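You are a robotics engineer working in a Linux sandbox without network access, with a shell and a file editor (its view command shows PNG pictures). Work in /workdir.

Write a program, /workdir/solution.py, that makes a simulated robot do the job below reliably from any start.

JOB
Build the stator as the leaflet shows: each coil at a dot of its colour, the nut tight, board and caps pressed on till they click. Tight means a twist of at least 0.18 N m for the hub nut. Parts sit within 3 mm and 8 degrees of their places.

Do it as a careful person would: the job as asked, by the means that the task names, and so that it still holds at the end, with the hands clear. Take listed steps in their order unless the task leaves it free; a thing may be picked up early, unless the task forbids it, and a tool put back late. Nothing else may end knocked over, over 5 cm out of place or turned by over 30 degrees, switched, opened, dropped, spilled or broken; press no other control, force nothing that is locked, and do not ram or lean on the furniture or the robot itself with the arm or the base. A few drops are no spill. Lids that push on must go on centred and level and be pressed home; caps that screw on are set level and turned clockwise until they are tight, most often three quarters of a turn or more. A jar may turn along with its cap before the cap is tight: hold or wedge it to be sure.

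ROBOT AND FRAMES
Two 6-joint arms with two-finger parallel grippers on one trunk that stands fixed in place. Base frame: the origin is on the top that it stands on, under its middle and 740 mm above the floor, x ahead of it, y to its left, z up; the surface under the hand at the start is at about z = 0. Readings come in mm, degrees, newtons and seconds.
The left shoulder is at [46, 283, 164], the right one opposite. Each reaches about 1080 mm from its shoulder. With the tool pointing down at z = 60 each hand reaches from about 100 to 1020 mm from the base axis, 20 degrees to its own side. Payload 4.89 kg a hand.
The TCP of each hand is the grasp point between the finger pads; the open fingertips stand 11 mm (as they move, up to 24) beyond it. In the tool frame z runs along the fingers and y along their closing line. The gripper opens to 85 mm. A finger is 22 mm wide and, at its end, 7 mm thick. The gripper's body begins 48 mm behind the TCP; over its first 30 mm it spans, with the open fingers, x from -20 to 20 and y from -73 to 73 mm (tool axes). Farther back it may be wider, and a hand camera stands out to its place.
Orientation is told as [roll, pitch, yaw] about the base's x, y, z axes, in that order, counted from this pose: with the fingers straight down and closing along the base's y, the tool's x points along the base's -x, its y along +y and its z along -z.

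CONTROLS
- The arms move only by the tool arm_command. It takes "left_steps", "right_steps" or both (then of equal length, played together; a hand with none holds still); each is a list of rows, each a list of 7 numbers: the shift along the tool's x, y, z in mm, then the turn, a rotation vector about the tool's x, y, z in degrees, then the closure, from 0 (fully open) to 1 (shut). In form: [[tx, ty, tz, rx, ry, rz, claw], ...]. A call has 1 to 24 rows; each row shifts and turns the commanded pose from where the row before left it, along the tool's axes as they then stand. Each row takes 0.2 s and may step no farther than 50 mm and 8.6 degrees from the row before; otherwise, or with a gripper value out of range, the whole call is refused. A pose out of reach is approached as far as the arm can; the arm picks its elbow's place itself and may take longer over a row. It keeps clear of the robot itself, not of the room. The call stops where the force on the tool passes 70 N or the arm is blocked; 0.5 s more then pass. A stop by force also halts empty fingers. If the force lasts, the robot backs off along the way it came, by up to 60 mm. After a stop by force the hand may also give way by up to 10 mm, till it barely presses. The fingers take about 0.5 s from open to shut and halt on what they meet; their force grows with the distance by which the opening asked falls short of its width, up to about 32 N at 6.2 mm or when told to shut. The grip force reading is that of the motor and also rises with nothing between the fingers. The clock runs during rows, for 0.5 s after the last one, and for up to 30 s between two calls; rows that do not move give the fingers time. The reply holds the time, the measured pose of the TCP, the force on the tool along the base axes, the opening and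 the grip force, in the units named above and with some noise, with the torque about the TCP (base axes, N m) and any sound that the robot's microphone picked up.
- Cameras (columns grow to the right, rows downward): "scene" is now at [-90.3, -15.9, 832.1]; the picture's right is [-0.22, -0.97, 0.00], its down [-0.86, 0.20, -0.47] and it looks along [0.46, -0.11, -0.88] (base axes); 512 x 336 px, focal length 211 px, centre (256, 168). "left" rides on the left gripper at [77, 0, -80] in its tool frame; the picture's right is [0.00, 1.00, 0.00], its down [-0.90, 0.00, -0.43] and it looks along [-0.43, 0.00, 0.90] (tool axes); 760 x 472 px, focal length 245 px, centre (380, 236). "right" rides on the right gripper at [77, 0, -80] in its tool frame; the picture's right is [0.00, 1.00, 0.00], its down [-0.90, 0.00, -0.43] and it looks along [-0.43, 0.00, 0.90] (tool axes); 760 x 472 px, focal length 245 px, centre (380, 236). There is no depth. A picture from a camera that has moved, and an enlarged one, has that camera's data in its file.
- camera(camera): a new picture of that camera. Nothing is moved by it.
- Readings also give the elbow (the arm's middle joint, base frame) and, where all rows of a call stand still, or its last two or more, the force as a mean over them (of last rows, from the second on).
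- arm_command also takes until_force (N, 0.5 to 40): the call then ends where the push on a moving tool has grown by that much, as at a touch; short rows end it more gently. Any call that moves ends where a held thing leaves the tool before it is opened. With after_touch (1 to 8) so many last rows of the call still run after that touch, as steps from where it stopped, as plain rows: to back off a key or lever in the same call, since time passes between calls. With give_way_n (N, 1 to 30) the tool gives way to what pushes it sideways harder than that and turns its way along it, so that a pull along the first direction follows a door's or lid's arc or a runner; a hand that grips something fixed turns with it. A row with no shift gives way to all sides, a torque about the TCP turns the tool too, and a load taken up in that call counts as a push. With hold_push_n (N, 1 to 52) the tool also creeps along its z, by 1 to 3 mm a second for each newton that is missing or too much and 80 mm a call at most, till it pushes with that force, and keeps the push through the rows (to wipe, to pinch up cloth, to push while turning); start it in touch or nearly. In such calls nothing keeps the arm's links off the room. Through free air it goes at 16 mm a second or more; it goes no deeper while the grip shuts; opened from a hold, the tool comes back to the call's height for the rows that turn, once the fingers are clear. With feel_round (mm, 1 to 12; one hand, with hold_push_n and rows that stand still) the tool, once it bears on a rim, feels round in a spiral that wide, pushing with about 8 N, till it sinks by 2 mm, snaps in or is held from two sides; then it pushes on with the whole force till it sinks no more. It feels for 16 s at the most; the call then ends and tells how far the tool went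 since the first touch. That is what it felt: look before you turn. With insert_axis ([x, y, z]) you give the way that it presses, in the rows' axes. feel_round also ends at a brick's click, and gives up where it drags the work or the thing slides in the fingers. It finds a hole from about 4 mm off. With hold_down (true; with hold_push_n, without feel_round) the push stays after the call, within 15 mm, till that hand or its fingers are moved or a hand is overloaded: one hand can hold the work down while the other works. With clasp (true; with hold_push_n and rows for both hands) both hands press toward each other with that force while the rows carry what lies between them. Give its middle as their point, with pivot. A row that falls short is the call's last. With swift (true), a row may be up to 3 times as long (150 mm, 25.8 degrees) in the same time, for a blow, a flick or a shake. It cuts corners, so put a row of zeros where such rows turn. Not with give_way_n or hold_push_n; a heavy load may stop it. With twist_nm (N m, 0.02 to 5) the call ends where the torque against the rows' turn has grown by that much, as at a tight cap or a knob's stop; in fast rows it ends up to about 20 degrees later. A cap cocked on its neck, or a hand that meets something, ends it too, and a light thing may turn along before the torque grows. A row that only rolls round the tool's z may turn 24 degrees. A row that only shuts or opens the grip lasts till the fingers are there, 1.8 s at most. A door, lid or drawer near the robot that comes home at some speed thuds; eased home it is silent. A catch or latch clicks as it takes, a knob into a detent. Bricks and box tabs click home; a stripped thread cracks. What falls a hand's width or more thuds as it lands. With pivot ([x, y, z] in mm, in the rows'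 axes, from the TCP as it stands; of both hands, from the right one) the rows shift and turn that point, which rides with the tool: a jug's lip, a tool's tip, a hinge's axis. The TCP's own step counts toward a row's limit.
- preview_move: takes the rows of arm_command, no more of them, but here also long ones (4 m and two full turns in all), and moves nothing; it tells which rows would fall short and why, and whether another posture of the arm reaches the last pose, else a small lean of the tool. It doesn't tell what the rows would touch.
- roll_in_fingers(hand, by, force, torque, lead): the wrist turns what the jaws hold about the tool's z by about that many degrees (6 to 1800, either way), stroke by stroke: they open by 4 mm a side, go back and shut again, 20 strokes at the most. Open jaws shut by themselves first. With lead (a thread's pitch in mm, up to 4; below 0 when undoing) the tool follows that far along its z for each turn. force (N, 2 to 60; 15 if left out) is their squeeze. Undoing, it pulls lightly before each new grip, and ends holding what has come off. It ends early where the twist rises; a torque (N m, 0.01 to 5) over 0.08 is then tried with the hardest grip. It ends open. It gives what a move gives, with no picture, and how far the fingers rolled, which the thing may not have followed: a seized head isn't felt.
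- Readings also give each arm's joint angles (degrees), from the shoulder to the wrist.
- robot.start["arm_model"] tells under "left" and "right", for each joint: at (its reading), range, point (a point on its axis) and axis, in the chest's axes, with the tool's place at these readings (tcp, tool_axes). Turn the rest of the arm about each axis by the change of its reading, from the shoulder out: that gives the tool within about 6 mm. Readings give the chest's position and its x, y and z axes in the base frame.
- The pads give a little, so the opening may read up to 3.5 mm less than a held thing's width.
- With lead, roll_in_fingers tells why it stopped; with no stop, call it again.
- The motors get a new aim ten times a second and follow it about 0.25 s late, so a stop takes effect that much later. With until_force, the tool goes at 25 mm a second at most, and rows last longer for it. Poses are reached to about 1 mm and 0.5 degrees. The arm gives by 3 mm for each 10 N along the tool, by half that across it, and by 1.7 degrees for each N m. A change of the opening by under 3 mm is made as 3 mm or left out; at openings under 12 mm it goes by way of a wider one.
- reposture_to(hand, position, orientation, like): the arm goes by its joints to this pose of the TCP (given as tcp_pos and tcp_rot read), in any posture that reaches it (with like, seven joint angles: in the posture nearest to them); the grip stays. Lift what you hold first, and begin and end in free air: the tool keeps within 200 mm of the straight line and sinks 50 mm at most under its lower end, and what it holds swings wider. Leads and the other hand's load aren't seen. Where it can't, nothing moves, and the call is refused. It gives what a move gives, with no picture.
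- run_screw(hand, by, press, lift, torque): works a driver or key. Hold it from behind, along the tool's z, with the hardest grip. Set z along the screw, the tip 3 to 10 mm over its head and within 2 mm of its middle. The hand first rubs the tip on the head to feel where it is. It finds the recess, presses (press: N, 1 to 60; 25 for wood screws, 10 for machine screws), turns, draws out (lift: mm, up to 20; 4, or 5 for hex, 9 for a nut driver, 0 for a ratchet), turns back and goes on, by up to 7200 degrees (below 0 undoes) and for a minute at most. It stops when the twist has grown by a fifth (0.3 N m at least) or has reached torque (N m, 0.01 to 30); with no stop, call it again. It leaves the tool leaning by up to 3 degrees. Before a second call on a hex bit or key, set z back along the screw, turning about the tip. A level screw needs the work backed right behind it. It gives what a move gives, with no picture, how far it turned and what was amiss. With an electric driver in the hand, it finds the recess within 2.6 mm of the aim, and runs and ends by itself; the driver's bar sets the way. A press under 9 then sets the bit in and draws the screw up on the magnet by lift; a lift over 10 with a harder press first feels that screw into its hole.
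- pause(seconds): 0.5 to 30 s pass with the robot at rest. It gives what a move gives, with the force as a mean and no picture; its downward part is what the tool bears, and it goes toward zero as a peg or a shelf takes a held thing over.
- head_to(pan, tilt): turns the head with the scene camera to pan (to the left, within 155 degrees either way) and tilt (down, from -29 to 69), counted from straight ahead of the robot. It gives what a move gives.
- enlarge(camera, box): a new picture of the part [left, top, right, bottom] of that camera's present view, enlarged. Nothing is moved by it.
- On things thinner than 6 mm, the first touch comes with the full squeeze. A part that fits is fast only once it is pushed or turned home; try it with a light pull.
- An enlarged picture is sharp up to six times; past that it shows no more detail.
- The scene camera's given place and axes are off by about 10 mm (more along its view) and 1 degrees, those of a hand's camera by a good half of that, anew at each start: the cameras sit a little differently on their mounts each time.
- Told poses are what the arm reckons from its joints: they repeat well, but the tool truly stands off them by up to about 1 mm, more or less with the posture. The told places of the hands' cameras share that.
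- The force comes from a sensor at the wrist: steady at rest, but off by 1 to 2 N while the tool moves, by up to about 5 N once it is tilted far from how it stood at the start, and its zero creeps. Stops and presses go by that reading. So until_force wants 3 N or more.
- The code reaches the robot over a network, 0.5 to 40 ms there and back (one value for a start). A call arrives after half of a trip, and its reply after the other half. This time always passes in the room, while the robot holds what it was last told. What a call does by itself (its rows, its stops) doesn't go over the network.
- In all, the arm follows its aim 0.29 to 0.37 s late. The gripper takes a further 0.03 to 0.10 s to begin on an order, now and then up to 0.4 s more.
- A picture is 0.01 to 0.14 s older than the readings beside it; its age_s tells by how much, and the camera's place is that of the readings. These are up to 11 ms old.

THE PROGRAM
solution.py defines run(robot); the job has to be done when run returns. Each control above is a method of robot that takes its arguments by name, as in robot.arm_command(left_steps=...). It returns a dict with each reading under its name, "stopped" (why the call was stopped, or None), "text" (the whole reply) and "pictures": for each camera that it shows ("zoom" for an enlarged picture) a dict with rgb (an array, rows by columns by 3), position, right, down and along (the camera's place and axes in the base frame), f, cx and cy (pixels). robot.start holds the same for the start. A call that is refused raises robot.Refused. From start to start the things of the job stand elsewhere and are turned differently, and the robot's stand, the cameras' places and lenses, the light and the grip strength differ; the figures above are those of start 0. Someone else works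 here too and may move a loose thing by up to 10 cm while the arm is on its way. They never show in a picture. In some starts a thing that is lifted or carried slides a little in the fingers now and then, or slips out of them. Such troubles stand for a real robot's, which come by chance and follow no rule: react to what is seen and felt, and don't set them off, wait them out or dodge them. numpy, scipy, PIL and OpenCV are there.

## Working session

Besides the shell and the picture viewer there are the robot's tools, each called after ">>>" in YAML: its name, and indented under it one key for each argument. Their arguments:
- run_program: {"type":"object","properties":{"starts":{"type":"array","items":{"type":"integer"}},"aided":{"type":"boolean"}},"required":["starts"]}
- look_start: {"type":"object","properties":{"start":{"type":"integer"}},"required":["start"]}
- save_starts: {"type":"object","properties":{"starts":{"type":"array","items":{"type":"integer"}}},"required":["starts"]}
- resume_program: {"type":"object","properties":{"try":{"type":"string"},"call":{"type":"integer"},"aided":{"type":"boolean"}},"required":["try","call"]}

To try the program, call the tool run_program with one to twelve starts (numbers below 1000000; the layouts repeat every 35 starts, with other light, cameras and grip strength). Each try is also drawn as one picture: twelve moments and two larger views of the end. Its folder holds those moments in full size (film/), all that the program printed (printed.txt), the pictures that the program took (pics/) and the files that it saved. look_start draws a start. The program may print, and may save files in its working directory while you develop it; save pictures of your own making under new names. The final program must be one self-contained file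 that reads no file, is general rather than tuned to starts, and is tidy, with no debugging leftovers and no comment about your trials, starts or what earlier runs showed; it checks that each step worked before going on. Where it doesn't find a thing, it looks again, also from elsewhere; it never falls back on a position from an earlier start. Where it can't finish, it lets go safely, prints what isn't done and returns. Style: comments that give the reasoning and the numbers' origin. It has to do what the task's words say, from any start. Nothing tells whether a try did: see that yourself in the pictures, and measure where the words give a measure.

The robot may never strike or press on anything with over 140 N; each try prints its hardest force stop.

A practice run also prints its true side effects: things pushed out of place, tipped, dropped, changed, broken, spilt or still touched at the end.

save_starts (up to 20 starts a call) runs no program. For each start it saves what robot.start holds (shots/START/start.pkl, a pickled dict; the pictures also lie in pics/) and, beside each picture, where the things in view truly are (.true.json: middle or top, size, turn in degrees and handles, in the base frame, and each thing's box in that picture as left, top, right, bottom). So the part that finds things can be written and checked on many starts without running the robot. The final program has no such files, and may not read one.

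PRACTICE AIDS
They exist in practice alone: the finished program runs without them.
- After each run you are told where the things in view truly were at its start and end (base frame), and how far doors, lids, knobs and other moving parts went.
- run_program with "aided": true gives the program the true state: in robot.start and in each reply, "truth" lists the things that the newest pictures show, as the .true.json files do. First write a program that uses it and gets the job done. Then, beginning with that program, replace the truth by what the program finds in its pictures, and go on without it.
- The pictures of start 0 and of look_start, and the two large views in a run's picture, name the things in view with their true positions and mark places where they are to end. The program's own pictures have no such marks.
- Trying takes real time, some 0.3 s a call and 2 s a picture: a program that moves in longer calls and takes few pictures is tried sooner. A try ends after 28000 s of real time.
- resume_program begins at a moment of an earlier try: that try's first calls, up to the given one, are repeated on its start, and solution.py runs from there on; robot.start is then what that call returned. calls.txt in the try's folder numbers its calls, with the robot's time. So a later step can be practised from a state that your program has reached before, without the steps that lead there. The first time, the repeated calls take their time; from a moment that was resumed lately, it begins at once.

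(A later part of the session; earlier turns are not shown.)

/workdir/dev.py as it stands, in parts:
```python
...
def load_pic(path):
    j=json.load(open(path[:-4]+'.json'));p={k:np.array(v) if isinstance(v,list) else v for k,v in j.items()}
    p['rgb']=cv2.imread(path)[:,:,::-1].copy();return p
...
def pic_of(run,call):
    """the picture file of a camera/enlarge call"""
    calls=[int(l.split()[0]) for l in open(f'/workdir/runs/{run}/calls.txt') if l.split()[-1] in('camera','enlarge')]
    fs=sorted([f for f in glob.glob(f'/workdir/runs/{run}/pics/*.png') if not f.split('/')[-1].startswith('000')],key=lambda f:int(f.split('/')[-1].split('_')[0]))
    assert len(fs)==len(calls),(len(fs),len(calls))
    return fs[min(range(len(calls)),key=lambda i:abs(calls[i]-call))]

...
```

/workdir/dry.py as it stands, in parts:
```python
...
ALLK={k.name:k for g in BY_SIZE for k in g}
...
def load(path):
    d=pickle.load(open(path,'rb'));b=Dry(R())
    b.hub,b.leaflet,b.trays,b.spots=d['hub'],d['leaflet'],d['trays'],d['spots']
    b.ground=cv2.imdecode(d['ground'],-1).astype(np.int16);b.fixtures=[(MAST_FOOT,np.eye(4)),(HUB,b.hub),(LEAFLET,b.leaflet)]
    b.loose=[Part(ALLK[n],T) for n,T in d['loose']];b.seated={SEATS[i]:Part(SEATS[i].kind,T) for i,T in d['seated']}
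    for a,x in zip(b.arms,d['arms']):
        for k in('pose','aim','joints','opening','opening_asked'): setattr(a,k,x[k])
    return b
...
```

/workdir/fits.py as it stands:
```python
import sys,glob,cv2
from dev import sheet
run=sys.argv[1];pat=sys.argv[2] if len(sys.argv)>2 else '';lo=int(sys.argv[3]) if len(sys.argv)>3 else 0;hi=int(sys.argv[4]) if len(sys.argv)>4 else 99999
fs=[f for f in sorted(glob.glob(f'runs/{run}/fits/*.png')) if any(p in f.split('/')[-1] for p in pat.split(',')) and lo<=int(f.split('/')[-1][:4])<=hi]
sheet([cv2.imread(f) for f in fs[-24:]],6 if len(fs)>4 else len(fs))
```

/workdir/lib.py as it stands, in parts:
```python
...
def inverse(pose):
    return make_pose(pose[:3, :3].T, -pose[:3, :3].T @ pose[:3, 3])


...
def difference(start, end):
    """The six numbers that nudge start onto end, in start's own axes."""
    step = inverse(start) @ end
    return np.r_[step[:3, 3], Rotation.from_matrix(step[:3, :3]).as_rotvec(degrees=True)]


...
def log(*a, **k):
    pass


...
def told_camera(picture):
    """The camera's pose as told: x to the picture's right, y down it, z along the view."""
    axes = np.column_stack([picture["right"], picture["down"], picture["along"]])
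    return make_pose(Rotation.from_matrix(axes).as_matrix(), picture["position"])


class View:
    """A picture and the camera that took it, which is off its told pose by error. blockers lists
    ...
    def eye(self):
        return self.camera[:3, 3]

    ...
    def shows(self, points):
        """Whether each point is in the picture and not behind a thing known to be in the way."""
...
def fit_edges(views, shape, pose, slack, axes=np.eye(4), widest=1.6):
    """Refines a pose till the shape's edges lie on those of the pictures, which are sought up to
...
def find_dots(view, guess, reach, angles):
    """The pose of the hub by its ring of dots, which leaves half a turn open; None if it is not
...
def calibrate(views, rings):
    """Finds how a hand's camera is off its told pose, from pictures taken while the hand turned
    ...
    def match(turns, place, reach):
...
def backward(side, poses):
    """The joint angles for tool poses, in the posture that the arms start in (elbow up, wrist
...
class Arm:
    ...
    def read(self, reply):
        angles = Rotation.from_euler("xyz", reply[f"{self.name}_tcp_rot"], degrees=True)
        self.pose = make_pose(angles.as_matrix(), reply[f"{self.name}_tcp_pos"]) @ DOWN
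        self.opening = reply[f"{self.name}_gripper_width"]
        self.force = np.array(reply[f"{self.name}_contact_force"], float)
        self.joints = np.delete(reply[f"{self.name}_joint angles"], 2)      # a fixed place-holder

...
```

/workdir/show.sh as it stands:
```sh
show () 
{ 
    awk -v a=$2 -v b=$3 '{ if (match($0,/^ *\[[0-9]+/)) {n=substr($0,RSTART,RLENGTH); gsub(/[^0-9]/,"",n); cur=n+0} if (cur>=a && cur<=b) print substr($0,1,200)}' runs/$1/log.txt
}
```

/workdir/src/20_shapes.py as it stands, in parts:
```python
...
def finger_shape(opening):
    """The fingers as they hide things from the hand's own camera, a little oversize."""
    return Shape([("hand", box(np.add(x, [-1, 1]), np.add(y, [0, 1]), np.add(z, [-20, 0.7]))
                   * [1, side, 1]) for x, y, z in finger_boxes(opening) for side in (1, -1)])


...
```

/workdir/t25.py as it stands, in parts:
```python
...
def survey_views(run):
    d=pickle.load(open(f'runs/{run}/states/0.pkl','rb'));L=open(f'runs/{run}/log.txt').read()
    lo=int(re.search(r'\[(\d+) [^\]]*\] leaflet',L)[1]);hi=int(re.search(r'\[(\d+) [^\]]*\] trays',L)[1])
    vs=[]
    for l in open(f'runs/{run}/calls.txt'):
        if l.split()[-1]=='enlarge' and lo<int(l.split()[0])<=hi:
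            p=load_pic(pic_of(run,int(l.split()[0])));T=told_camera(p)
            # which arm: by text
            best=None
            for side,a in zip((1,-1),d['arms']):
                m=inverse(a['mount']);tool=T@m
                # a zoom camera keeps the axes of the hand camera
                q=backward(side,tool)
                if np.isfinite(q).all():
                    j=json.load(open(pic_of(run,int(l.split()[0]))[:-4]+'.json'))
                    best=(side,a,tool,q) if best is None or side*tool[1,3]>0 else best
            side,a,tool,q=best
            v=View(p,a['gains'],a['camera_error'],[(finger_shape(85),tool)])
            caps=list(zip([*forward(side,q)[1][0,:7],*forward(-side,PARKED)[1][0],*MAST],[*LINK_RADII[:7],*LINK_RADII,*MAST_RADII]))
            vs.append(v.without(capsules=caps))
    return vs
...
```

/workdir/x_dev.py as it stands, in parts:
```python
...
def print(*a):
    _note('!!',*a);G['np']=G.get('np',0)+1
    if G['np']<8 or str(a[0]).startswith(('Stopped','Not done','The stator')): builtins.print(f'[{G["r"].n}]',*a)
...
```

View /workdir/v/a.png

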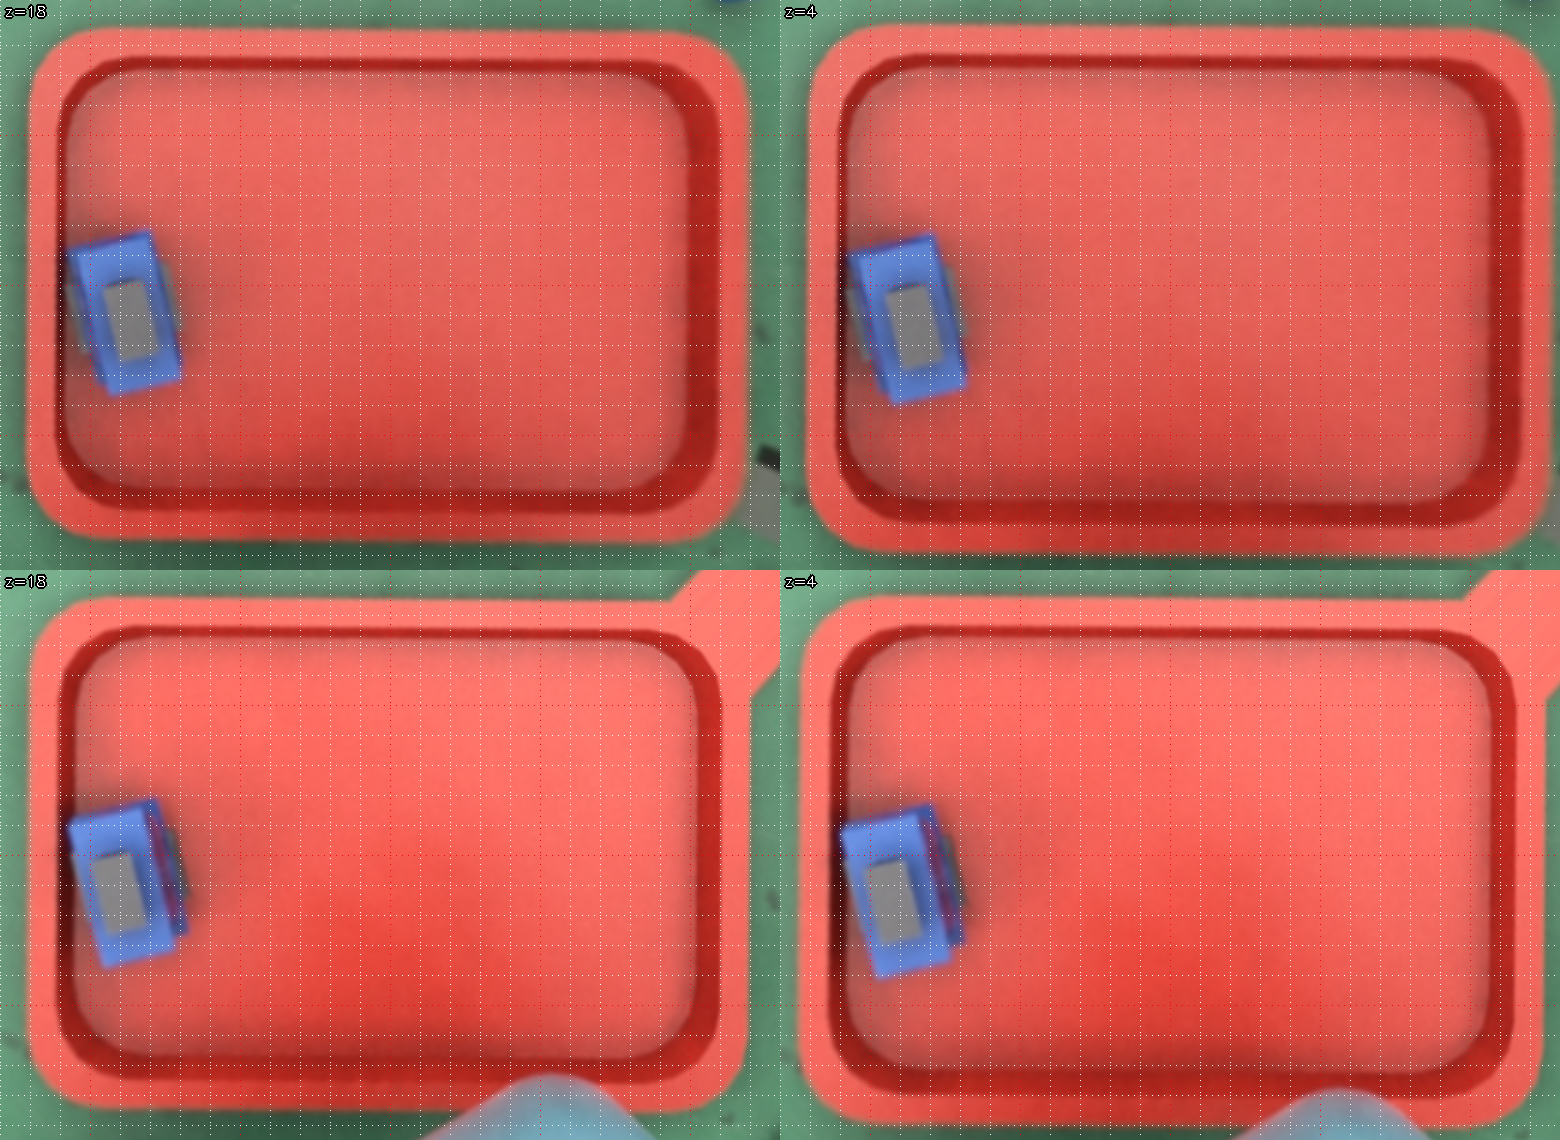

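```bash
cd /workdir; cat runs/031_start61/pics/059_zoom.json; echo; sed -n 56,62p runs/031_start61/calls.txt; python - <<'E'
import pickle
d=pickle.load(open('runs/031_start61/states/0.pkl','rb'))
for a in d['arms']: print(a['first_picture']['f'],a['first_picture']['cx'],a['mount'].round(2))
E
```

```text
{"position": [174.5, 183.7, 435.6], "right": [-0.8665, -0.4992, 0.0017], "down": [-0.4502, 0.7827, 0.4298], "along": [-0.2159, 0.3717, -0.903], "f": 492.4, "cx": 380.0, "cy": 398.9, "age_s": 0.031}
56 135.6 s arm_command
57 141.1 s arm_command
58 143.6 s arm_command
59 143.6 s enlarge
60 148.1 s arm_command
61 148.1 s enlarge
62 151.8 s arm_command
244.9 380.0 [[  0.    -0.9   -0.43  76.1 ]
 [  1.     0.     0.     0.5 ]
 [  0.    -0.43   0.9  -79.3 ]
 [  0.     0.     0.     1.  ]]
244.9 380.0 [[  0.    -0.9   -0.43  76.4 ]
 [  1.     0.     0.    -0.1 ]
 [  0.    -0.43   0.9  -79.9 ]
 [  0.     0.     0.     1.  ]]
```

```bash
cd /workdir; python - <<'E'
s=open('t25.py').read()
i=s.index('            # which arm');j=s.index("            v=View(p,a['gains']")
s=s[:i]+'''            opts=[]
            for side,a in zip((1,-1),d['arms']):
                tool=T@inverse(a['mount']);q=backward(side,tool)
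                if np.isfinite(q).all():
                    v=View(p,a['gains'],a['camera_error'])
                    th=[(ALLK[n].shape,P) for n,P in d['loose']]
                    sc=np.mean([fit_edges([v],s_,P,[1,1,.1,.1,.1,1])[1] for s_,P in th if v.shows(P[None,:3,3])[0]] or [0])
                    opts.append((sc+1e-3*np.sign(side*tool[1,3]),side,a,tool,q))
            _,side,a,tool,q=max(opts,key=lambda o:o[0])
'''+s[j:]
open('t25.py','w').write(s)
E
OMP_NUM_THREADS=1 python t25.py 031_start59 031_start61 031_start63 031_start36 031_start64 030_start67
```

```text
031_start59 [ 240.99 -241.28] 88.7 [0.94 1.07 0.67] free [-0.19  0.15 -0.61 -0.33 -0.13 -0.17] 0.57 2.2
031_start59 [291.45 255.36] 87.8 [ 1.66 -1.36 -0.22] free [ 0.04  0.02 -0.33 -0.03 -0.05 -0.1 ] 0.67 2.2
031_start61 [221.36 108.17] 83.5 [ 0.8  -3.09 -0.54] free [ 0.02  0.1  -0.31 -0.02 -0.13 -0.1 ] 0.63 2.2
031_start61 [ 265.06 -405.03] 70.4 [-4.84 -0.54  0.4 ] free [ 0.04  0.    0.07 -0.8  -0.03  0.11] 0.44 2.2
031_start63 [256.46 270.31] 99.5 [-0.09 -0.06 -0.53] free [ 0.02  0.21 -1.7  -0.18 -0.22  0.2 ] 0.6 2.2
031_start63 [ 260.68 -237.56] 90.8 [ 0.05 -0.29 -1.16] free [ 0.01 -0.04  0.36 -0.14 -0.3  -0.03] 0.6 2.2
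031_start36 [ 265.01 -314.23] 103.8 [ 1.79  0.73 -0.16] free [-0.01  0.01  0.07  0.03  0.07  0.01] 0.6 2.2
031_start36 [272.38 203.76] 74.2 [-0.87  1.61 -1.81] free [-0.07  0.24  1.05 -0.13 -0.02 -0.03] 0.58 2.2
031_start64 [ 232.73 -210.04] 82.1 [2.31 1.5  0.07] free [-0.05 -0.01 -0.34 -0.07  0.08  0.  ] 0.53 2.3
031_start64 [243.65 285.04] 88.8 [-2.65  6.16  0.84] free [ 0.   -0.09 -0.14 -0.34 -0.22 -0.07] 0.58 2.3
030_start67 [292.94 295.27] 102.2 [-0.33  1.22 -1.8 ] free [ 0.06  0.93  0.29  0.41  0.05 -0.07] 0.45 2.3
030_start67 [ 321.47 -204.28] 73.7 [-0.3   0.52 -2.3 ] free [-0.08 -0.21  0.95 -0.8   0.26  0.08] 0.55 2.3
```

View /workdir/v/a.png

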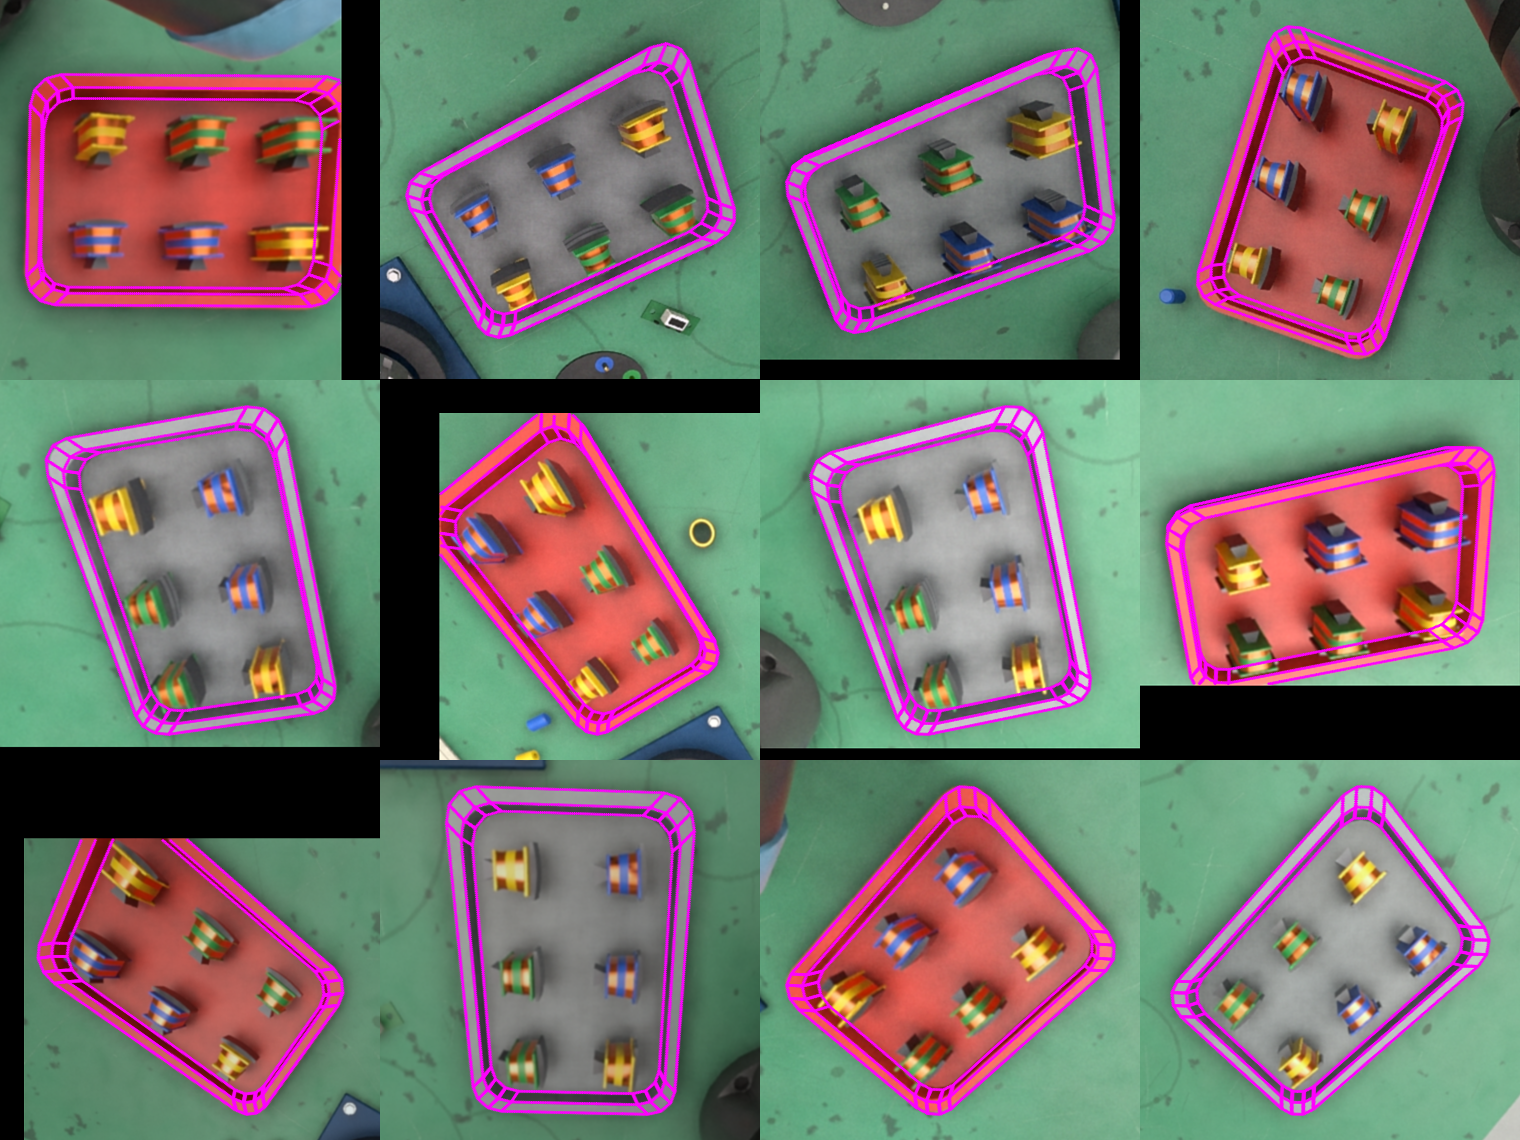

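```bash
cd /workdir; grep -h '^!!' runs/03*/log.txt runs/027*/log.txt runs/025*/log.txt| sed 's/\[.*\]//; s/[0-9]\+/N/g; s/yellow\|green\|blue/C/' | sort | uniq -c | sort -rn | head -30; grep -B1 -A3 'is not at' runs/03*/log.txt | cut -c1-220 | head -60
```

```text
     40 !! the right arm ended N mm short of its aim
     26 !! no hand can take the hall board to its seat
     16 !! The stator is built.
     12 !! aborted
     11 !! the fingers shut to N mm on the spacer
     10 !! the terminal plate stops N mm above its seat
      9 !! the C coil has left the fingers
      5 !! the C coil at dot N stops N mm above its seat
      4 !! the C cap has left the fingers
      4 !! Stopped: the C coil at dot N could not be put in
      3 !! the fingers shut to N mm on the C cap
      3 !! the C coil was not found
      3 !! no hand can take the C coil to its seat
      2 !! the hall board is not at 
      2 !! the fingers were stopped on the way to the C cap
      2 !! the fingers shut to N mm on the nut
      2 !! the fingers shut to N mm on the hall board
      2 !! the C coil at dot N cannot be put in as it is held
      2 !! Stopped: the hall board could not be put in
      2 !! Not done: hall board, C cap, green cap, yellow cap
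      2 !! Not done: C coil at dot N, terminal plate, spacer, nut, hall board, blue cap, green cap, yellow cap
      1 !! the terminal plate has left the fingers
      1 !! the spacer is not at 
      1 !! the right arm was stopped: stopped in row N (right hand): the arm was blocked (arm near the robot's body); the commanded pose is now the measured one
      1 !! the nut has left the fingers
      1 !! the hall board was not found
      1 !! no hand can take the spacer to its seat
      1 !! Stopped: the terminal plate could not be put in
      1 !! Stopped: the spacer could not be put in
      1 !! Not done: terminal plate, spacer, nut, hall board, C cap, green cap, yellow cap
runs/030_start1/log.txt-[718 2235s 2843r] look hall board 0.05 [-282.39 -701.65   10.12] [   5.98   10.41   15.09    0.13 -147.84    1.05]
runs/030_start1/log.txt:!! the hall board is not at [-296. -692.    7.]
runs/030_start1/log.txt-[718 2235s 2843r] trouble
runs/030_start1/log.txt-[721 2241s 2852r] search []
runs/030_start1/log.txt-[723 2249s 2862r] search []
--
runs/030_start1/log.txt-[897 2862s 3487r] look hall board 0.00 [364.5  583.09   0.  ] [-10.79  14.01   1.47   0.08 112.98   0.06]
runs/030_start1/log.txt:!! the hall board is not at [350. 589.   7.]
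runs/030_start1/log.txt-[897 2862s 3487r] trouble
runs/030_start1/log.txt-[901 2873s 3496r] search []
runs/030_start1/log.txt-[903 2881s 3502r] search []
```

```bash
cd /workdir; grep -B3 -A4 'fingers shut\|were stopped' runs/03*/log.txt runs/027*/log.txt | cut -c6-210 | head -70; python - <<'E'
import glob,re
import numpy as np
for f in sorted(glob.glob('runs/03*/log.txt')+glob.glob('runs/027*/log.txt')):
    for l in open(f):
        m=re.match(r'\[\d+ .*?\] look (.*?) (\d\.\d+) \[(.*?)\] \[(.*?)\]',l)
        if m:
            d=np.array(m[4].split(),float)
            if np.linalg.norm(d[:3])>4: print(f[5:16],l[:150].strip())
E
```

```text
030_start0/log.txt-[457 1249s 1793r] === seat 16 blue cap
030_start0/log.txt-[460 1261s 1802r] look blue cap 0.97 [ 389.17 -358.4     6.52] [-0.03 -0.34  0.13  0.21 -0.01 -0.  ]
030_start0/log.txt-[467 1274s 1811r] grip right 6.00 [-1.03 -0.12  0.1   0.06  0.42  0.03] [ 0.4 -3.1  0.9]
030_start0/log.txt:!! the fingers shut to 6 mm on the blue cap
030_start0/log.txt-[467 1274s 1811r] trouble
030_start0/log.txt-[470 1282s 1818r] search [('blue cap', array([ 436., -395.,    6.]), np.float64(0.81))]
030_start0/log.txt-[472 1287s 1825r] look blue cap 0.94 [ 436.8 -395.4    6.5] [-0.01 -0.77  0.22  1.21  0.03  0.  ]
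030_start0/log.txt-[479 1301s 1837r] grip right 12.80 [-0.44  0.2   1.46  0.07 -0.02  0.2 ] [ 0.  -1.2 -0.1]

031_start58/log.txt-[523 1377s 2295r] === seat 17 green cap
031_start58/log.txt-[525 1383s 2302r] look green cap 0.93 [ 439.4  -246.64    6.53] [-0.04 -2.42 -3.56 -0.23  0.03 -0.  ]
031_start58/log.txt-[527 1390s 2310r] look green cap 0.95 [ 439.3  -246.67    6.5 ] [ 0.03  0.07  0.07 -0.64  0.    0.  ]
031_start58/log.txt:!! the fingers were stopped on the way to the green cap
031_start58/log.txt-[532 1401s 2320r] trouble
031_start58/log.txt-[535 1408s 2327r] search [('green cap', array([ 439., -247.,    6.]), np.float64(0.93))]
031_start58/log.txt-[538 1417s 2336r] look green cap 0.92 [ 439.55 -246.95    6.49] [ 0.01  0.04 -0.26 -1.07 -0.   -0.  ]
031_start58/log.txt:!! the fingers were stopped on the way to the green cap
031_start58/log.txt-[543 1428s 2346r] trouble
031_start58/log.txt-[546 1435s 2353r] search [('green cap', array([ 439., -246.,    6.]), np.float64(0.72))]
031_start58/log.txt-[549 1445s 2363r] look green cap 0.93 [ 439.37 -246.9     6.5 ] [-0.    0.32 -0.97 -0.21 -0.   -0.  ]
031_start58/log.txt-[554 1455s 2373r] grip right 12.70 [-0.37 -0.27 -0.35 -0.15  0.19 -0.07] [ 0.3 -0.9  2. ]

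031_start58/log.txt-[622 1610s 2560r] down -0.05 [ 0.6 -0.1  1.6]
031_start58/log.txt-[626 1619s 2568r] look yellow cap 0.95 [ 426.73 -458.03   10.6 ] [-1.79 -1.17  0.05  0.05  0.02 90.85]
031_start58/log.txt-[633 1631s 2576r] grip right 6.80 [ 0.61 -0.02 -0.06  0.1   0.45 -0.05] [ 0.4 -0.3  0.8]
031_start58/log.txt:!! the fingers shut to 7 mm on the yellow cap
031_start58/log.txt-[633 1631s 2576r] trouble
031_start58/log.txt-[636 1638s 2582r] search [('yellow cap', array([ 490., -501.,   11.]), np.float64(0.93))]
031_start58/log.txt-[638 1643s 2586r] look yellow cap 0.95 [ 490.96 -500.55   10.6 ] [ 0.89  0.32  0.06  0.06  0.03 -0.62]
031_start58/log.txt-[645 1654s 2595r] grip right 12.70 [ 0.16 -0.37  0.04  0.19  0.25  0.05] [ 0.1 -1.  -0.1]

027_start1/log.txt-[353 821s 960r] look nut 0.71 [ 40.41 289.53   5.69] [ 1.11 -0.01  0.09 -0.02 -0.1   1.49]
027_start1/log.txt-   [357] TEXT clock: 828.7 | left_tcp_pos: [-227.2, 741.1, 421.6] | left_tcp_rot: [-0.1, 0.2, 150.0] | left_contact_force: [-0.2, -0.5, 0.2] | left_moment: [0.1, -0.03, 0.02] | left_grip
027_start1/log.txt-[359 831s 968r] grip right 15.50 [ -0.05  -0.16 -30.81  -0.11  -0.21  -0.32] [0.1 0.3 0.5]
027_start1/log.txt:!! the fingers shut to 16 mm on the nut
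027_start1/log.txt-[359 831s 968r] trouble
027_start1/log.txt-[363 842s 980r] search [('nut', array([ 39., 289.,   6.]), np.float64(0.44)), ('yellow cap', array([ 34., 226.,   6.]), np.float64(0.82))]
027_start1/log.txt-[366 851s 987r] look nut 0.64 [ 40.49 289.49   5.69] [ 0.93 -0.66  0.09  0.06 -0.05 -2.12]
027_start1/log.txt-[372 863s 997r] grip right 21.80 [-0.2   0.13 -0.41 -0.32  0.08 -0.01] [0.1 0.3 0.9]

027_start1/log.txt-[393 1068s 1378r] look hall board 0.70 [ -53.34 -376.66    0.07] [-1.13  0.33  0.09 -0.02 -0.01  1.68]
027_start1/log.txt-   [397] TEXT clock: 1077.2 | left_tcp_pos: [-62.8, -366.8, 52.5] | left_tcp_rot: [0.2, 19.8, 143.0] | left_contact_force: [-0.8, -0.2, 0.0] | left_moment: [0.06, -0.09, 0.06] | left_gri
027_start1/log.txt-[399 1079s 1385r] grip left 4.40 [  5.6   -0.02 -17.11   0.29  -0.49  -0.27] [-0.7 -0.2 -0.3]
027_start1/log.txt:!! the fingers shut to 4 mm on the hall board
027_start1/log.txt-[399 1079s 1386r] trouble
027_start1/log.txt-[403 1089s 1400r] search [('hall board', array([ -53., -377.,   -0.]), np.float64(0.49))]
027_start1/log.txt-[406 1105s 1413r] look hall board 0.72 [ -53.17 -376.8     0.04] [-0.11  0.59  0.06 -0.02 -0.01  1.21]
027_start1/log.txt-   [410] TEXT clock: 1113.8 | left_tcp_pos: [-62.9, -367.4, 47.0] | left_tcp_rot: [-0.2, 20.0, 142.5] | left_contact_force: [-1.0, -0.5, -0.4] | left_moment: [0.08, -0.14, 0.06] | left_g
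027_start1/log.txt-[412 1116s 1422r] grip left 4.40 [  3.62   0.35 -11.79   0.14  -0.     0.09] [-0.9 -0.4 -0.4]
027_start1/log.txt:!! the fingers shut to 4 mm on the hall board
027_start1/log.txt-[412 1116s 1422r] trouble
027_start1/log.txt-[416 1126s 1436r] search [('hall board', array([ -53., -377.,   -0.]), np.float64(0.48))]
027_start1/log.txt-!! no hand can take the hall board to its seat
027_start1/log.txt-[416 1126s 1436r] trouble

027_start52/log.txt-[349 804s 934r] === seat 14 nut
027_start52/log.txt-[351 809s 937r] look nut 0.67 [ 535.54 -295.2     5.7 ] [-0.37  0.44  0.1  -0.07 -0.03 -4.29]
027_start52/log.txt-[357 820s 945r] grip left 14.70 [-0.    0.11  0.5  -0.2  -0.01 -0.05] [-0.3 -0.2  0.7]
027_start52/log.txt:!! the fingers shut to 15 mm on the nut
027_start52/log.txt-[357 820s 945r] trouble
027_start52/log.txt-[365 852s 967r] search [('nut', array([ 495., -350.,    6.]), np.float64(0.56)), ('green cap', array([ 477., -220.,    6.]), np.float64(0.79))]
027_start52/log.txt-[367 858s 972r] look nut 0.67 [ 493.83 -349.98    5.69] [-0.72  0.63  0.08 -0.01 -0.1   1.16]
027_start52/log.txt-[373 870s 982r] grip right 22.10 [ 0.02 -0.53 -0.51  0.49 -0.11  0.16] [-1.2 -0.4 -0.4]

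027_start53/log.txt-[568 1535s 1805r] down 0.09 [ 1.7  0.5 -0.6]
027_start53/log.txt-[578 1573s 1829r] look yellow cap 0.98 [ 468.77 -281.43    6.61] [-0.11 -1.42  0.43  0.09  0.05  0.  ]
027_start53/log.txt-[583 1584s 1836r] grip right 6.70 [ 0.56 -0.05 -0.73  0.15 -0.15  0.15] [ 0.5 -0.5 -1.8]
027_start53/log.txt:!! the fingers shut to 7 mm on the yellow cap
027_start53/log.txt-[583 1584s 1836r] trouble
027_start53/log.txt-[586 1592s 1841r] search [('yellow cap', array([ 463., -279.,    7.]), np.float64(0.87))]
027_start52 [439 1163s 1426r] look blue cap 0.96 [510.28 -85.32  10.53] [ -4.94  -0.59  -0.02  -0.04  -0.04 -89.6 ]
027_start67 [337 834s 1024r] look spacer 0.00 [384.79 246.62  15.5 ] [10.06 11.46  5.4  -8.39 89.71  8.4 ]
030_start1/ [718 2235s 2843r] look hall board 0.05 [-282.39 -701.65   10.12] [   5.98   10.41   15.09    0.13 -147.84    1.05]
030_start1/ [897 2862s 3487r] look hall board 0.00 [364.5  583.09   0.  ] [-10.79  14.01   1.47   0.08 112.98   0.06]
031_start58 [69 195s 383r] look yellow coil 0.76 [ 316.   -307.96   27.87] [-4.92 -0.67 -0.04  0.03  0.04  0.62]
031_start58 [90 238s 447r] look yellow coil 0.74 [252.99  46.38  27.91] [-4.83 -0.21  0.02 -0.06  0.04  0.51]
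031_start58 [198 478s 743r] look green coil 0.56 [ 229.73 -363.97   27.76] [-4.68  1.01 -0.14 -0.03 -0.23  0.37]
031_start58 [325 794s 1254r] look blue coil 0.67 [ 192.18 -141.63   23.72] [   3.72    2.8    -0.18   -0.23    0.06 -179.39]
031_start58 [393 953s 1460r] look terminal plate 0.86 [407.11  93.41   0.51] [-3.8   1.24  0.67 -0.18  0.01 -0.01]
031_start58 [413 993s 1516r] look spacer 0.84 [ 520.05 -232.99    6.05] [ 4.8   1.26 -0.04 -0.04  0.05 -0.75]
031_start58 [432 1030s 1567r] look nut 0.65 [ 493.6  -298.49    5.69] [ 3.15 -2.85  0.09 -0.01 -0.09  0.99]
031_start58 [454 1236s 2027r] look hall board 0.74 [390.57 250.53   0.08] [-5.29 -0.75  0.08 -0.01 -0.02 -0.06]
031_start58 [525 1383s 2302r] look green cap 0.93 [ 439.4  -246.64    6.53] [-0.04 -2.42 -3.56 -0.23  0.03 -0.  ]
031_start58 [606 1573s 2523r] look yellow cap 0.94 [ 391.65 -378.83    6.54] [-0.04 -6.44 -2.46 -1.01 -0.02  0.  ]
```

```bash
cd /workdir; . show.sh; show 031_start58 0 100 | head -40; grep -h "\] left \|\] right " runs/03*/log.txt | cut -c1-150
```

```text
[21 42s 53r] right [ 3.89 -2.54 -7.32 -0.06 -0.04  0.01] [ 349.72 -140.  ] -0.13 0.06
[42 95s 115r] left [-4.12  0.44 -2.72  0.87 -0.61  0.91] [ 347.89 -139.81] -0.57 0.30
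[42 95s 115r] leaflet [568.38 -83.52] 1.63 0.75 key 179.43
[66 158s 186r] trays [(array([191.89, 104.19]), np.float64(104.0)), (array([ 263.89, -367.81]), np.float64(82.0))] 326
[66 158s 348r] search [('hall board', array([388., 246.,  -0.]), np.float64(0.5)), ('terminal plate', array([403.,  92.,  -0.]), np.float64(0.84)), ('blue coil', array([160.,  96.,  28.]), np.float64(
[66 158s 348r] === seat 0 yellow coil at dot 1
[69 195s 383r] look yellow coil 0.76 [ 316.   -307.96   27.87] [-4.92 -0.67 -0.04  0.03  0.04  0.62]
[76 207s 396r] grip right 22.00 [-0.28  0.03  0.46 -0.07 -0.08  0.37] [-0.2 -0.7 -0.3]
[78 211s 406r] hold 0.93 [-0.16  0.25 -0.07] [ 0.04 -0.07 -0.02]
[79 211s 408r] base 0.99 [ 349.75 -140.13    0.22] [-1.86  0.3   0.22 -0.1  -0.04  0.41]
[83 222s 421r] touch 21.68 [ 1.  -1.2 -1.8] 
   [84] arm_command stopped=stopped in row 3 (right hand): it sank and bears again, or is held from two sides; the commanded pose is now the measured one heard=None
[84 229s 433r] felt -0.32 [ 0.6 -1.2 -0.5]
[85 230s 435r] touch -0.32 [ 0.8 -0.8 -0.1] 
[88 234s 440r] confirm 0.95 [ 0.86  0.16 -0.21 -0.05  0.28  0.89]
[88 234s 440r] === seat 1 yellow coil at dot 2
[90 238s 447r] look yellow coil 0.74 [252.99  46.38  27.91] [-4.83 -0.21  0.02 -0.06  0.04  0.51]
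[97 250s 458r] grip right 22.00 [-0.54 -0.01  0.5   0.02  0.05  0.2 ] [ 0.3 -0.8 -0.6]
[99 254s 466r] hold 0.98 [0.18 0.26 0.3 ] [-0.01 -0.06  0.03]
[100 254s 468r] base 0.99 [ 349.54 -139.92    0.43] [-1.65  0.09  0.43 -0.13 -0.06  0.41]
[20 41s 40r] right [ 2.93  2.62 -3.51 -0.2  -0.27 -0.1 ] [ 349.57 -139.97] 179.88 0.04
[41 94s 85r] left [ 0.04 -3.33  2.83 -0.   -0.12  0.2 ] [ 349.76 -139.84] 179.87 0.11
[20 40s 41r] left [-0.64 -3.41 -2.82  0.18  0.02  0.66] [149.98 -59.97] -179.95 0.07
[40 90s 86r] right [  1.02   0.03 -16.42  -0.08  -0.21   0.37] [149.79 -59.62] -179.94 0.08
[20 40s 40r] right [-2.76  5.2   4.09 -0.03  0.04 -0.04] [ 350.48 -140.05] 0.10 0.03
[41 94s 85r] left [-0.5  -2.06 -0.14  0.4  -0.54 -0.17] [ 349.97 -140.4 ] -0.12 0.11
[21 42s 41r] left [-2.22 -6.76  1.81  0.2   0.64 -0.18] [150.11  40.31] -179.86 0.02
[41 92s 85r] right [ 4.96 -2.58 -3.64 -0.03 -0.23 -0.11] [150.63  40.46] -179.95 0.08
[20 42s 40r] right [ 0.77 -3.26 -1.47 -0.38  0.08 -0.62] [ 350.21 -140.05] 0.01 0.04
[41 95s 86r] left [-4.06  1.42  4.19 -0.25 -0.04  0.11] [ 350.37 -139.92] 0.20 0.05
[21 42s 40r] left [-0.69 -1.43 -8.99 -0.07  0.22 -1.02] [150.09  41.06] -179.75 0.16
[41 92s 82r] right [ 0.85 -2.35 -0.55  0.16 -0.3  -0.52] [150.05  39.88] -179.91 0.09
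[20 41s 57r] left [-2.43 -1.58  1.54  0.44  0.1   0.31] [149.97 -59.69] 179.81 0.03
[40 91s 116r] right [ 1.87 -4.58  4.92  0.12  0.21 -0.21] [150.15 -59.79] 179.93 0.05
[20 39s 50r] right [-0.77  2.04  6.78 -0.53  0.27 -0.24] [ 349.96 -140.23] 0.08 0.02
[41 93s 113r] left [ -4.95  -1.22 -14.23  -0.31   0.27  -0.68] [ 349.91 -139.8 ] 0.03 0.05
[20 38s 52r] right [ 2.71 -1.22  2.15  0.69  0.09  0.37] [349.4  -39.55] -0.15 0.05
[40 88s 115r] left [-4.9   0.48 -7.3  -0.37 -0.08  0.13] [350.36 -40.38] 0.06 0.04
[21 42s 53r] right [ 3.89 -2.54 -7.32 -0.06 -0.04  0.01] [ 349.72 -140.  ] -0.13 0.06
[42 95s 115r] left [-4.12  0.44 -2.72  0.87 -0.61  0.91] [ 347.89 -139.81] -0.57 0.30
[20 42s 53r] right [  3.45   1.9  -13.12   0.24   0.18   0.5 ] [350.51  10.67] -0.09 0.03
[41 92s 112r] left [ 4.76 -2.44  1.57  0.4  -0.25  0.12] [350.03   9.74] -0.03 0.02
[20 42s 54r] right [-2.76 -4.55  5.7  -0.11  0.07 -0.54] [ 349.95 -140.27] -179.91 0.05
[41 94s 117r] left [-0.26  0.37  1.58  0.04  0.11 -0.01] [ 350.03 -140.54] 179.87 0.08
[20 40s 53r] right [ 4.55  1.2   1.19 -0.05 -0.    0.24] [ 350.   -140.04] 179.99 0.04
[41 93s 118r] left [-0.1  -2.05 -1.63  0.05 -0.08  0.18] [ 350.2 -140.3] -179.97 0.05
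[21 43s 55r] right [1.68 0.95 0.64 0.09 0.09 0.22] [349.9  -90.41] 0.21 0.07
[41 94s 118r] left [-4.39  1.75  3.3   0.02 -0.29  0.47] [351.25 -90.08] 0.07 0.12
[20 39s 50r] right [-4.71 -1.78  4.46  0.57 -0.24 -0.58] [300.55  11.11] -0.05 0.06
[41 91s 115r] left [ -3.92   2.08 -14.23   0.32   0.5   -0.48] [300.39  10.38] 0.19 0.07
[20 38s 49r] right [-2.12  0.94  7.72 -0.21  0.17  0.38] [350.29  60.01] -179.94 0.05
[41 89s 111r] left [ 1.63  2.48  4.96 -0.24  0.45 -0.16] [349.9   59.47] -179.95 0.09
[20 41s 55r] right [ 3.15 -0.15 -4.51  0.12 -0.08  0.02] [349.92  10.  ] -0.04 0.05
[41 92s 114r] left [ 1.7   1.08 12.43 -0.42  0.16 -0.03] [349.92  10.  ] -0.19 0.04
[20 38s 49r] right [-1.04 -0.63  7.78  0.15 -0.31 -0.11] [349.9  -89.49] -179.95 0.05
[43 92s 108r] left [ 2.83 -3.89 -9.4  -0.33  0.21  0.17] [349.52 -89.76] -179.95 0.03
```

```bash
cd /workdir; python fits.py 031_start58 look 520 560
```

```text
(no output)
```

View /workdir/v/a.png

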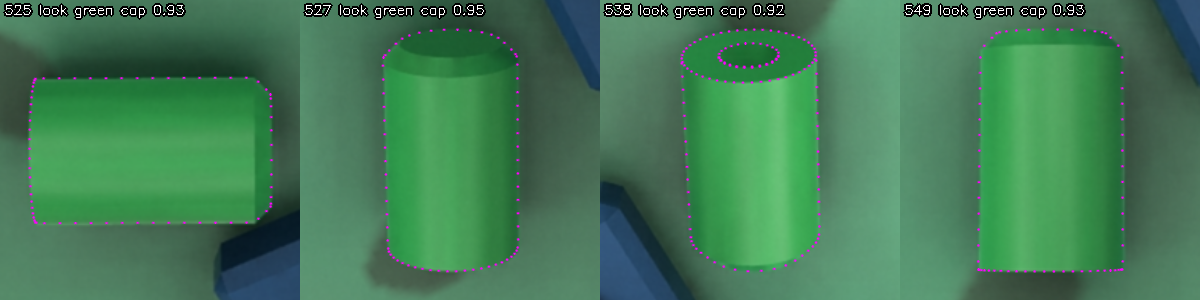

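```bash
cd /workdir; cat keyv.py | head -30; cat > t26.py <<'E'
from dry import *
import re,sys
def cal_views(run):
    d=pickle.load(open(f'runs/{run}/states/0.pkl','rb'));L=open(f'runs/{run}/log.txt').read()
    m=re.findall(r'\[(\d+) [^\]]*\] (left|right) \[',L);out=[];lo=0
    for n,name in m:
        a=d['arms'][name=='right'];cs=[int(l.split()[0]) for l in open(f'runs/{run}/calls.txt') if l.split()[-1]=='enlarge' and lo<int(l.split()[0])<=int(n)][-5:]
        out.append((name,a,[(c,load_pic(pic_of(run,c))) for c in cs]));lo=int(n)
    return d,out
if __name__=='__main__':
  for run in sys.argv[1:]:
    d,out=cal_views(run)
    for name,a,ps in out:
        vs=[View(p,a['gains'],blockers=[(finger_shape(85),told_camera(p)@inverse(a['mount']))]) for c,p in ps]
        rings=[find_dots(v,d['hub'],20,(-3,0,3)) for v in vs]
        ok=[i for i,r in enumerate(rings) if r is not None]
        e,h,miss=calibrate([vs[i] for i in ok],[rings[i] for i in ok])
        print(run,name,difference(np.eye(4),e),h[:2,3],round(miss,2),'ages',[p['age_s'] for c,p in ps])
        for k in ok:
            o=[i for i in ok if i!=k];e,h,miss=calibrate([vs[i] for i in o],[rings[i] for i in o])
            print('   w/o',ps[k][0],difference(np.eye(4),e),h[:2,3],round(miss,3),backward(1 if name=='left' else -1,vs[k].told@inverse(a['mount']))[0].round())
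E
OMP_NUM_THREADS=1 python t26.py 031_start58 030_start67 031_start63
```

```text
from dev import *
def setup_views(run):
    d=pickle.load(open(f'runs/{run}/states/0.pkl','rb'));arms={a['name']:a for a in d['arms']}
    fs=sorted(glob.glob(f'runs/{run}/pics/*.png'),key=lambda f:int(f.split('/')[-1].split('_')[0]));close=[];wide=[]
    for f,g in zip(fs,fs[1:]):
        n=int(f.split('/')[-1].split('_')[0]);side=g.split('_')[-1][:-4]
        if f.endswith('zoom.png') and side in arms and int(g.split('/')[-1].split('_')[0])==n+1 and len(close)<10:
            a=arms[side];close.append(View(load_pic(f),a['gains'],a['camera_error']))
            p=load_pic(g);tool=told_camera(p)@inverse(a['mount']);v=View(p,a['gains'],a['camera_error'],[(finger_shape(85),tool)])
            s=SIDES[side];L=forward(s,backward(s,tool))[1][0];O=forward(-s,PARKED)[1][0]
            wide.append(v.without(capsules=zip([*L[:7],*O,*MAST],[*LINK_RADII[:7],*LINK_RADII,*MAST_RADII])))
    hub=d['hub'];want=0 if int(run.split('start')[1])%35 in (1,10,14,32) else 180
    if np.cos(np.radians(heading(hub[:3,0])-want))<0: hub=hub@turn(Z*180)
    return close,wide,hub,d
RUNS=[p.split('/')[1] for a in ('025*','027*','030*','031*') for p in sorted(glob.glob(f'runs/{a}/states/0.pkl'))]
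if __name__=='__main__':
    close,wide,hub,d=setup_views('031_start62');KEY=Shape([('dark',box((7,10.2),(-2,2),(73,87)))])
    ims=[]
    for v in close:
        im=overlay(v,KEY,hub,size=260);ims.append(im)
    close,wide,hub,d=setup_views('031_start64')
    ims+=[overlay(v,KEY,hub,size=260) for v in close]
    sheet(ims,5)
031_start58 right [ 3.89 -2.54 -7.32 -0.06 -0.04  0.01] [ 349.72 -140.  ] 0.06 ages [0.103, 0.101, 0.126, 0.132, 0.106]
   w/o 8 [ 3.88 -2.53 -7.4  -0.06 -0.04  0.02] [ 349.74 -140.02] 0.052 [  24.   -9.  127.  118.   90. -156.]
   w/o 11 [ 3.81 -2.26 -7.04  0.03 -0.02  0.14] [ 349.79 -139.97] 0.029 [ 33. -26. 112.  86.  90. -57.]
   w/o 14 [ 3.44 -2.24 -7.16  0.    0.05 -0.05] [ 349.57 -139.92] 0.043 [ 24.  -9. 127. 119.  90.  -6.]
   w/o 17 [ 3.76 -2.13 -7.06  0.08  0.   -0.2 ] [ 349.77 -140.  ] 0.028 [ 15. -33. 119.  86.  90.  60.]
   w/o 20 [ 3.96 -2.62 -7.31 -0.07 -0.04 -0.  ] [ 349.68 -140.01] 0.04 [ 24.  -9. 127. 118.  90. 159.]
031_start58 left [-4.12  0.43 -2.72  0.87 -0.61  0.91] [ 347.89 -139.81] 0.3 ages [0.131, 0.114, 0.122, 0.115, 0.111]
   w/o 28 [-4.06  0.11 -2.75  0.82 -0.62  0.9 ] [ 347.82 -139.77] 0.283 [  50.   22.   92.  114.   90. -160.]
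   w/o 31 [-3.92 -1.37 -4.43  0.3  -0.68  0.22] [ 348.12 -140.07] 0.075 [ 50.  33.  50.  83.  90. -86.]
   w/o 34 [-4.14  1.94 -3.31  1.1  -0.63  0.99] [ 347.6  -139.28] 0.178 [ 51.  22.  92. 115.  90. -10.]
   w/o 38 [-5.67  0.36 -4.7   0.85 -0.15  0.85] [ 348.12 -140.07] 0.072 [50. 33. 51. 84. 90. 94.]
   w/o 41 [-4.26  0.37 -2.51  0.87 -0.59  0.91] [ 347.87 -139.81] 0.3 [ 50.  22.  93. 114.  90. 155.]
030_start67 left [-0.69 -1.43 -8.99 -0.07  0.22 -1.02] [150.09  41.06] 0.16 ages [0.028, 0.018, 0.044, 0.037, 0.038]
   w/o 7 [-0.75 -1.55 -8.88 -0.09  0.24 -1.04] [150.05  41.04] 0.157 [  56.  -11.  129.  118.   90. -154.]
   w/o 10 [  0.54  -0.93 -10.26   0.08  -0.15  -0.76] [150.17  40.92] 0.052 [ 57.  -2.  95.  93.  90. -93.]
   w/o 13 [-0.74 -0.53 -9.51  0.05  0.22 -0.99] [149.88  41.42] 0.069 [ 56. -11. 129. 118.  90.  -4.]
   w/o 17 [-0.83 -2.35 -9.94 -0.35  0.26 -0.68] [150.17  40.93] 0.048 [53. -3. 96. 92. 90. 98.]
   w/o 20 [-0.63 -1.57 -8.9  -0.09  0.2  -1.  ] [150.13  41.11] 0.16 [ 56. -11. 129. 118.  90. 161.]
030_start67 right [ 0.85 -2.35 -0.55  0.16 -0.3  -0.52] [150.05  39.88] 0.09 ages [0.044, 0.028, 0.039, 0.049, 0.022]
   w/o 28 [ 0.95 -2.4  -0.7   0.14 -0.3  -0.56] [150.    39.96] 0.064 [  62.    1.  118.  119.   90. -162.]
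   w/o 31 [ 0.84 -2.1  -0.26  0.24 -0.3  -0.39] [150.07  39.94] 0.074 [ 67. -18. 108.  90.  90. -67.]
   w/o 34 [ 0.2  -1.64 -0.1   0.3  -0.16 -0.61] [149.73  39.78] 0.051 [ 62.   1. 118. 119.  90.   2.]
   w/o 37 [ 1.17 -2.52 -0.19  0.11 -0.4  -0.46] [150.07  39.94] 0.077 [ 54. -21. 110.  89.  90.  54.]
   w/o 40 [ 0.8  -2.52 -0.6   0.13 -0.31 -0.48] [150.13  39.82] 0.043 [ 62.   1. 118. 119.  90. 167.]
031_start63 right [-4.71 -1.78  4.46  0.57 -0.24 -0.58] [300.55  11.11] 0.06 ages [0.095, 0.069, 0.077, 0.095, 0.083]
   w/o 7 [-4.7  -1.69  4.55  0.59 -0.24 -0.58] [300.56  11.11] 0.041 [  45.    6.  113.  119.   90. -165.]
   w/o 10 [-4.75 -2.01  4.25  0.49 -0.23 -0.71] [300.53  11.06] 0.05 [ 53. -11. 103.  92.  90. -52.]
   w/o 13 [-5.02 -2.25  4.12  0.47 -0.18 -0.61] [300.58  11.27] 0.046 [ 46.   6. 113. 119.  90.   1.]
   w/o 16 [-4.28 -2.58  4.35  0.32 -0.38 -0.19] [300.44  11.09] 0.047 [ 37. -16. 107.  90.  90.  53.]
   w/o 19 [-4.7  -1.76  4.57  0.58 -0.24 -0.59] [300.53  11.1 ] 0.047 [ 45.   6. 113. 119.  90. 165.]
031_start63 left [ -3.92   2.08 -14.23   0.32   0.5   -0.48] [300.39  10.38] 0.07 ages [0.08, 0.101, 0.105, 0.075, 0.092]
   w/o 27 [ -3.9    1.94 -14.27   0.29   0.5   -0.49] [300.35  10.4 ] 0.048 [  43.    2.  118.  119.   90. -167.]
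   w/o 30 [ -3.42   2.32 -14.72   0.39   0.35  -0.35] [300.44  10.33] 0.034 [ 43.  10.  82.  92.  90. -92.]
   w/o 33 [ -4.29   2.45 -14.45   0.37   0.52  -0.32] [300.48  10.71] 0.035 [ 43.   2. 118. 120.  90.  -2.]
   w/o 37 [ -3.59   1.15 -14.5    0.05   0.4   -0.11] [300.43  10.33] 0.041 [43. 10. 82. 92. 90. 88.]
   w/o 40 [ -3.9    2.14 -14.13   0.33   0.5   -0.48] [300.4   10.36] 0.073 [ 43.   2. 118. 119.  90. 163.]
```

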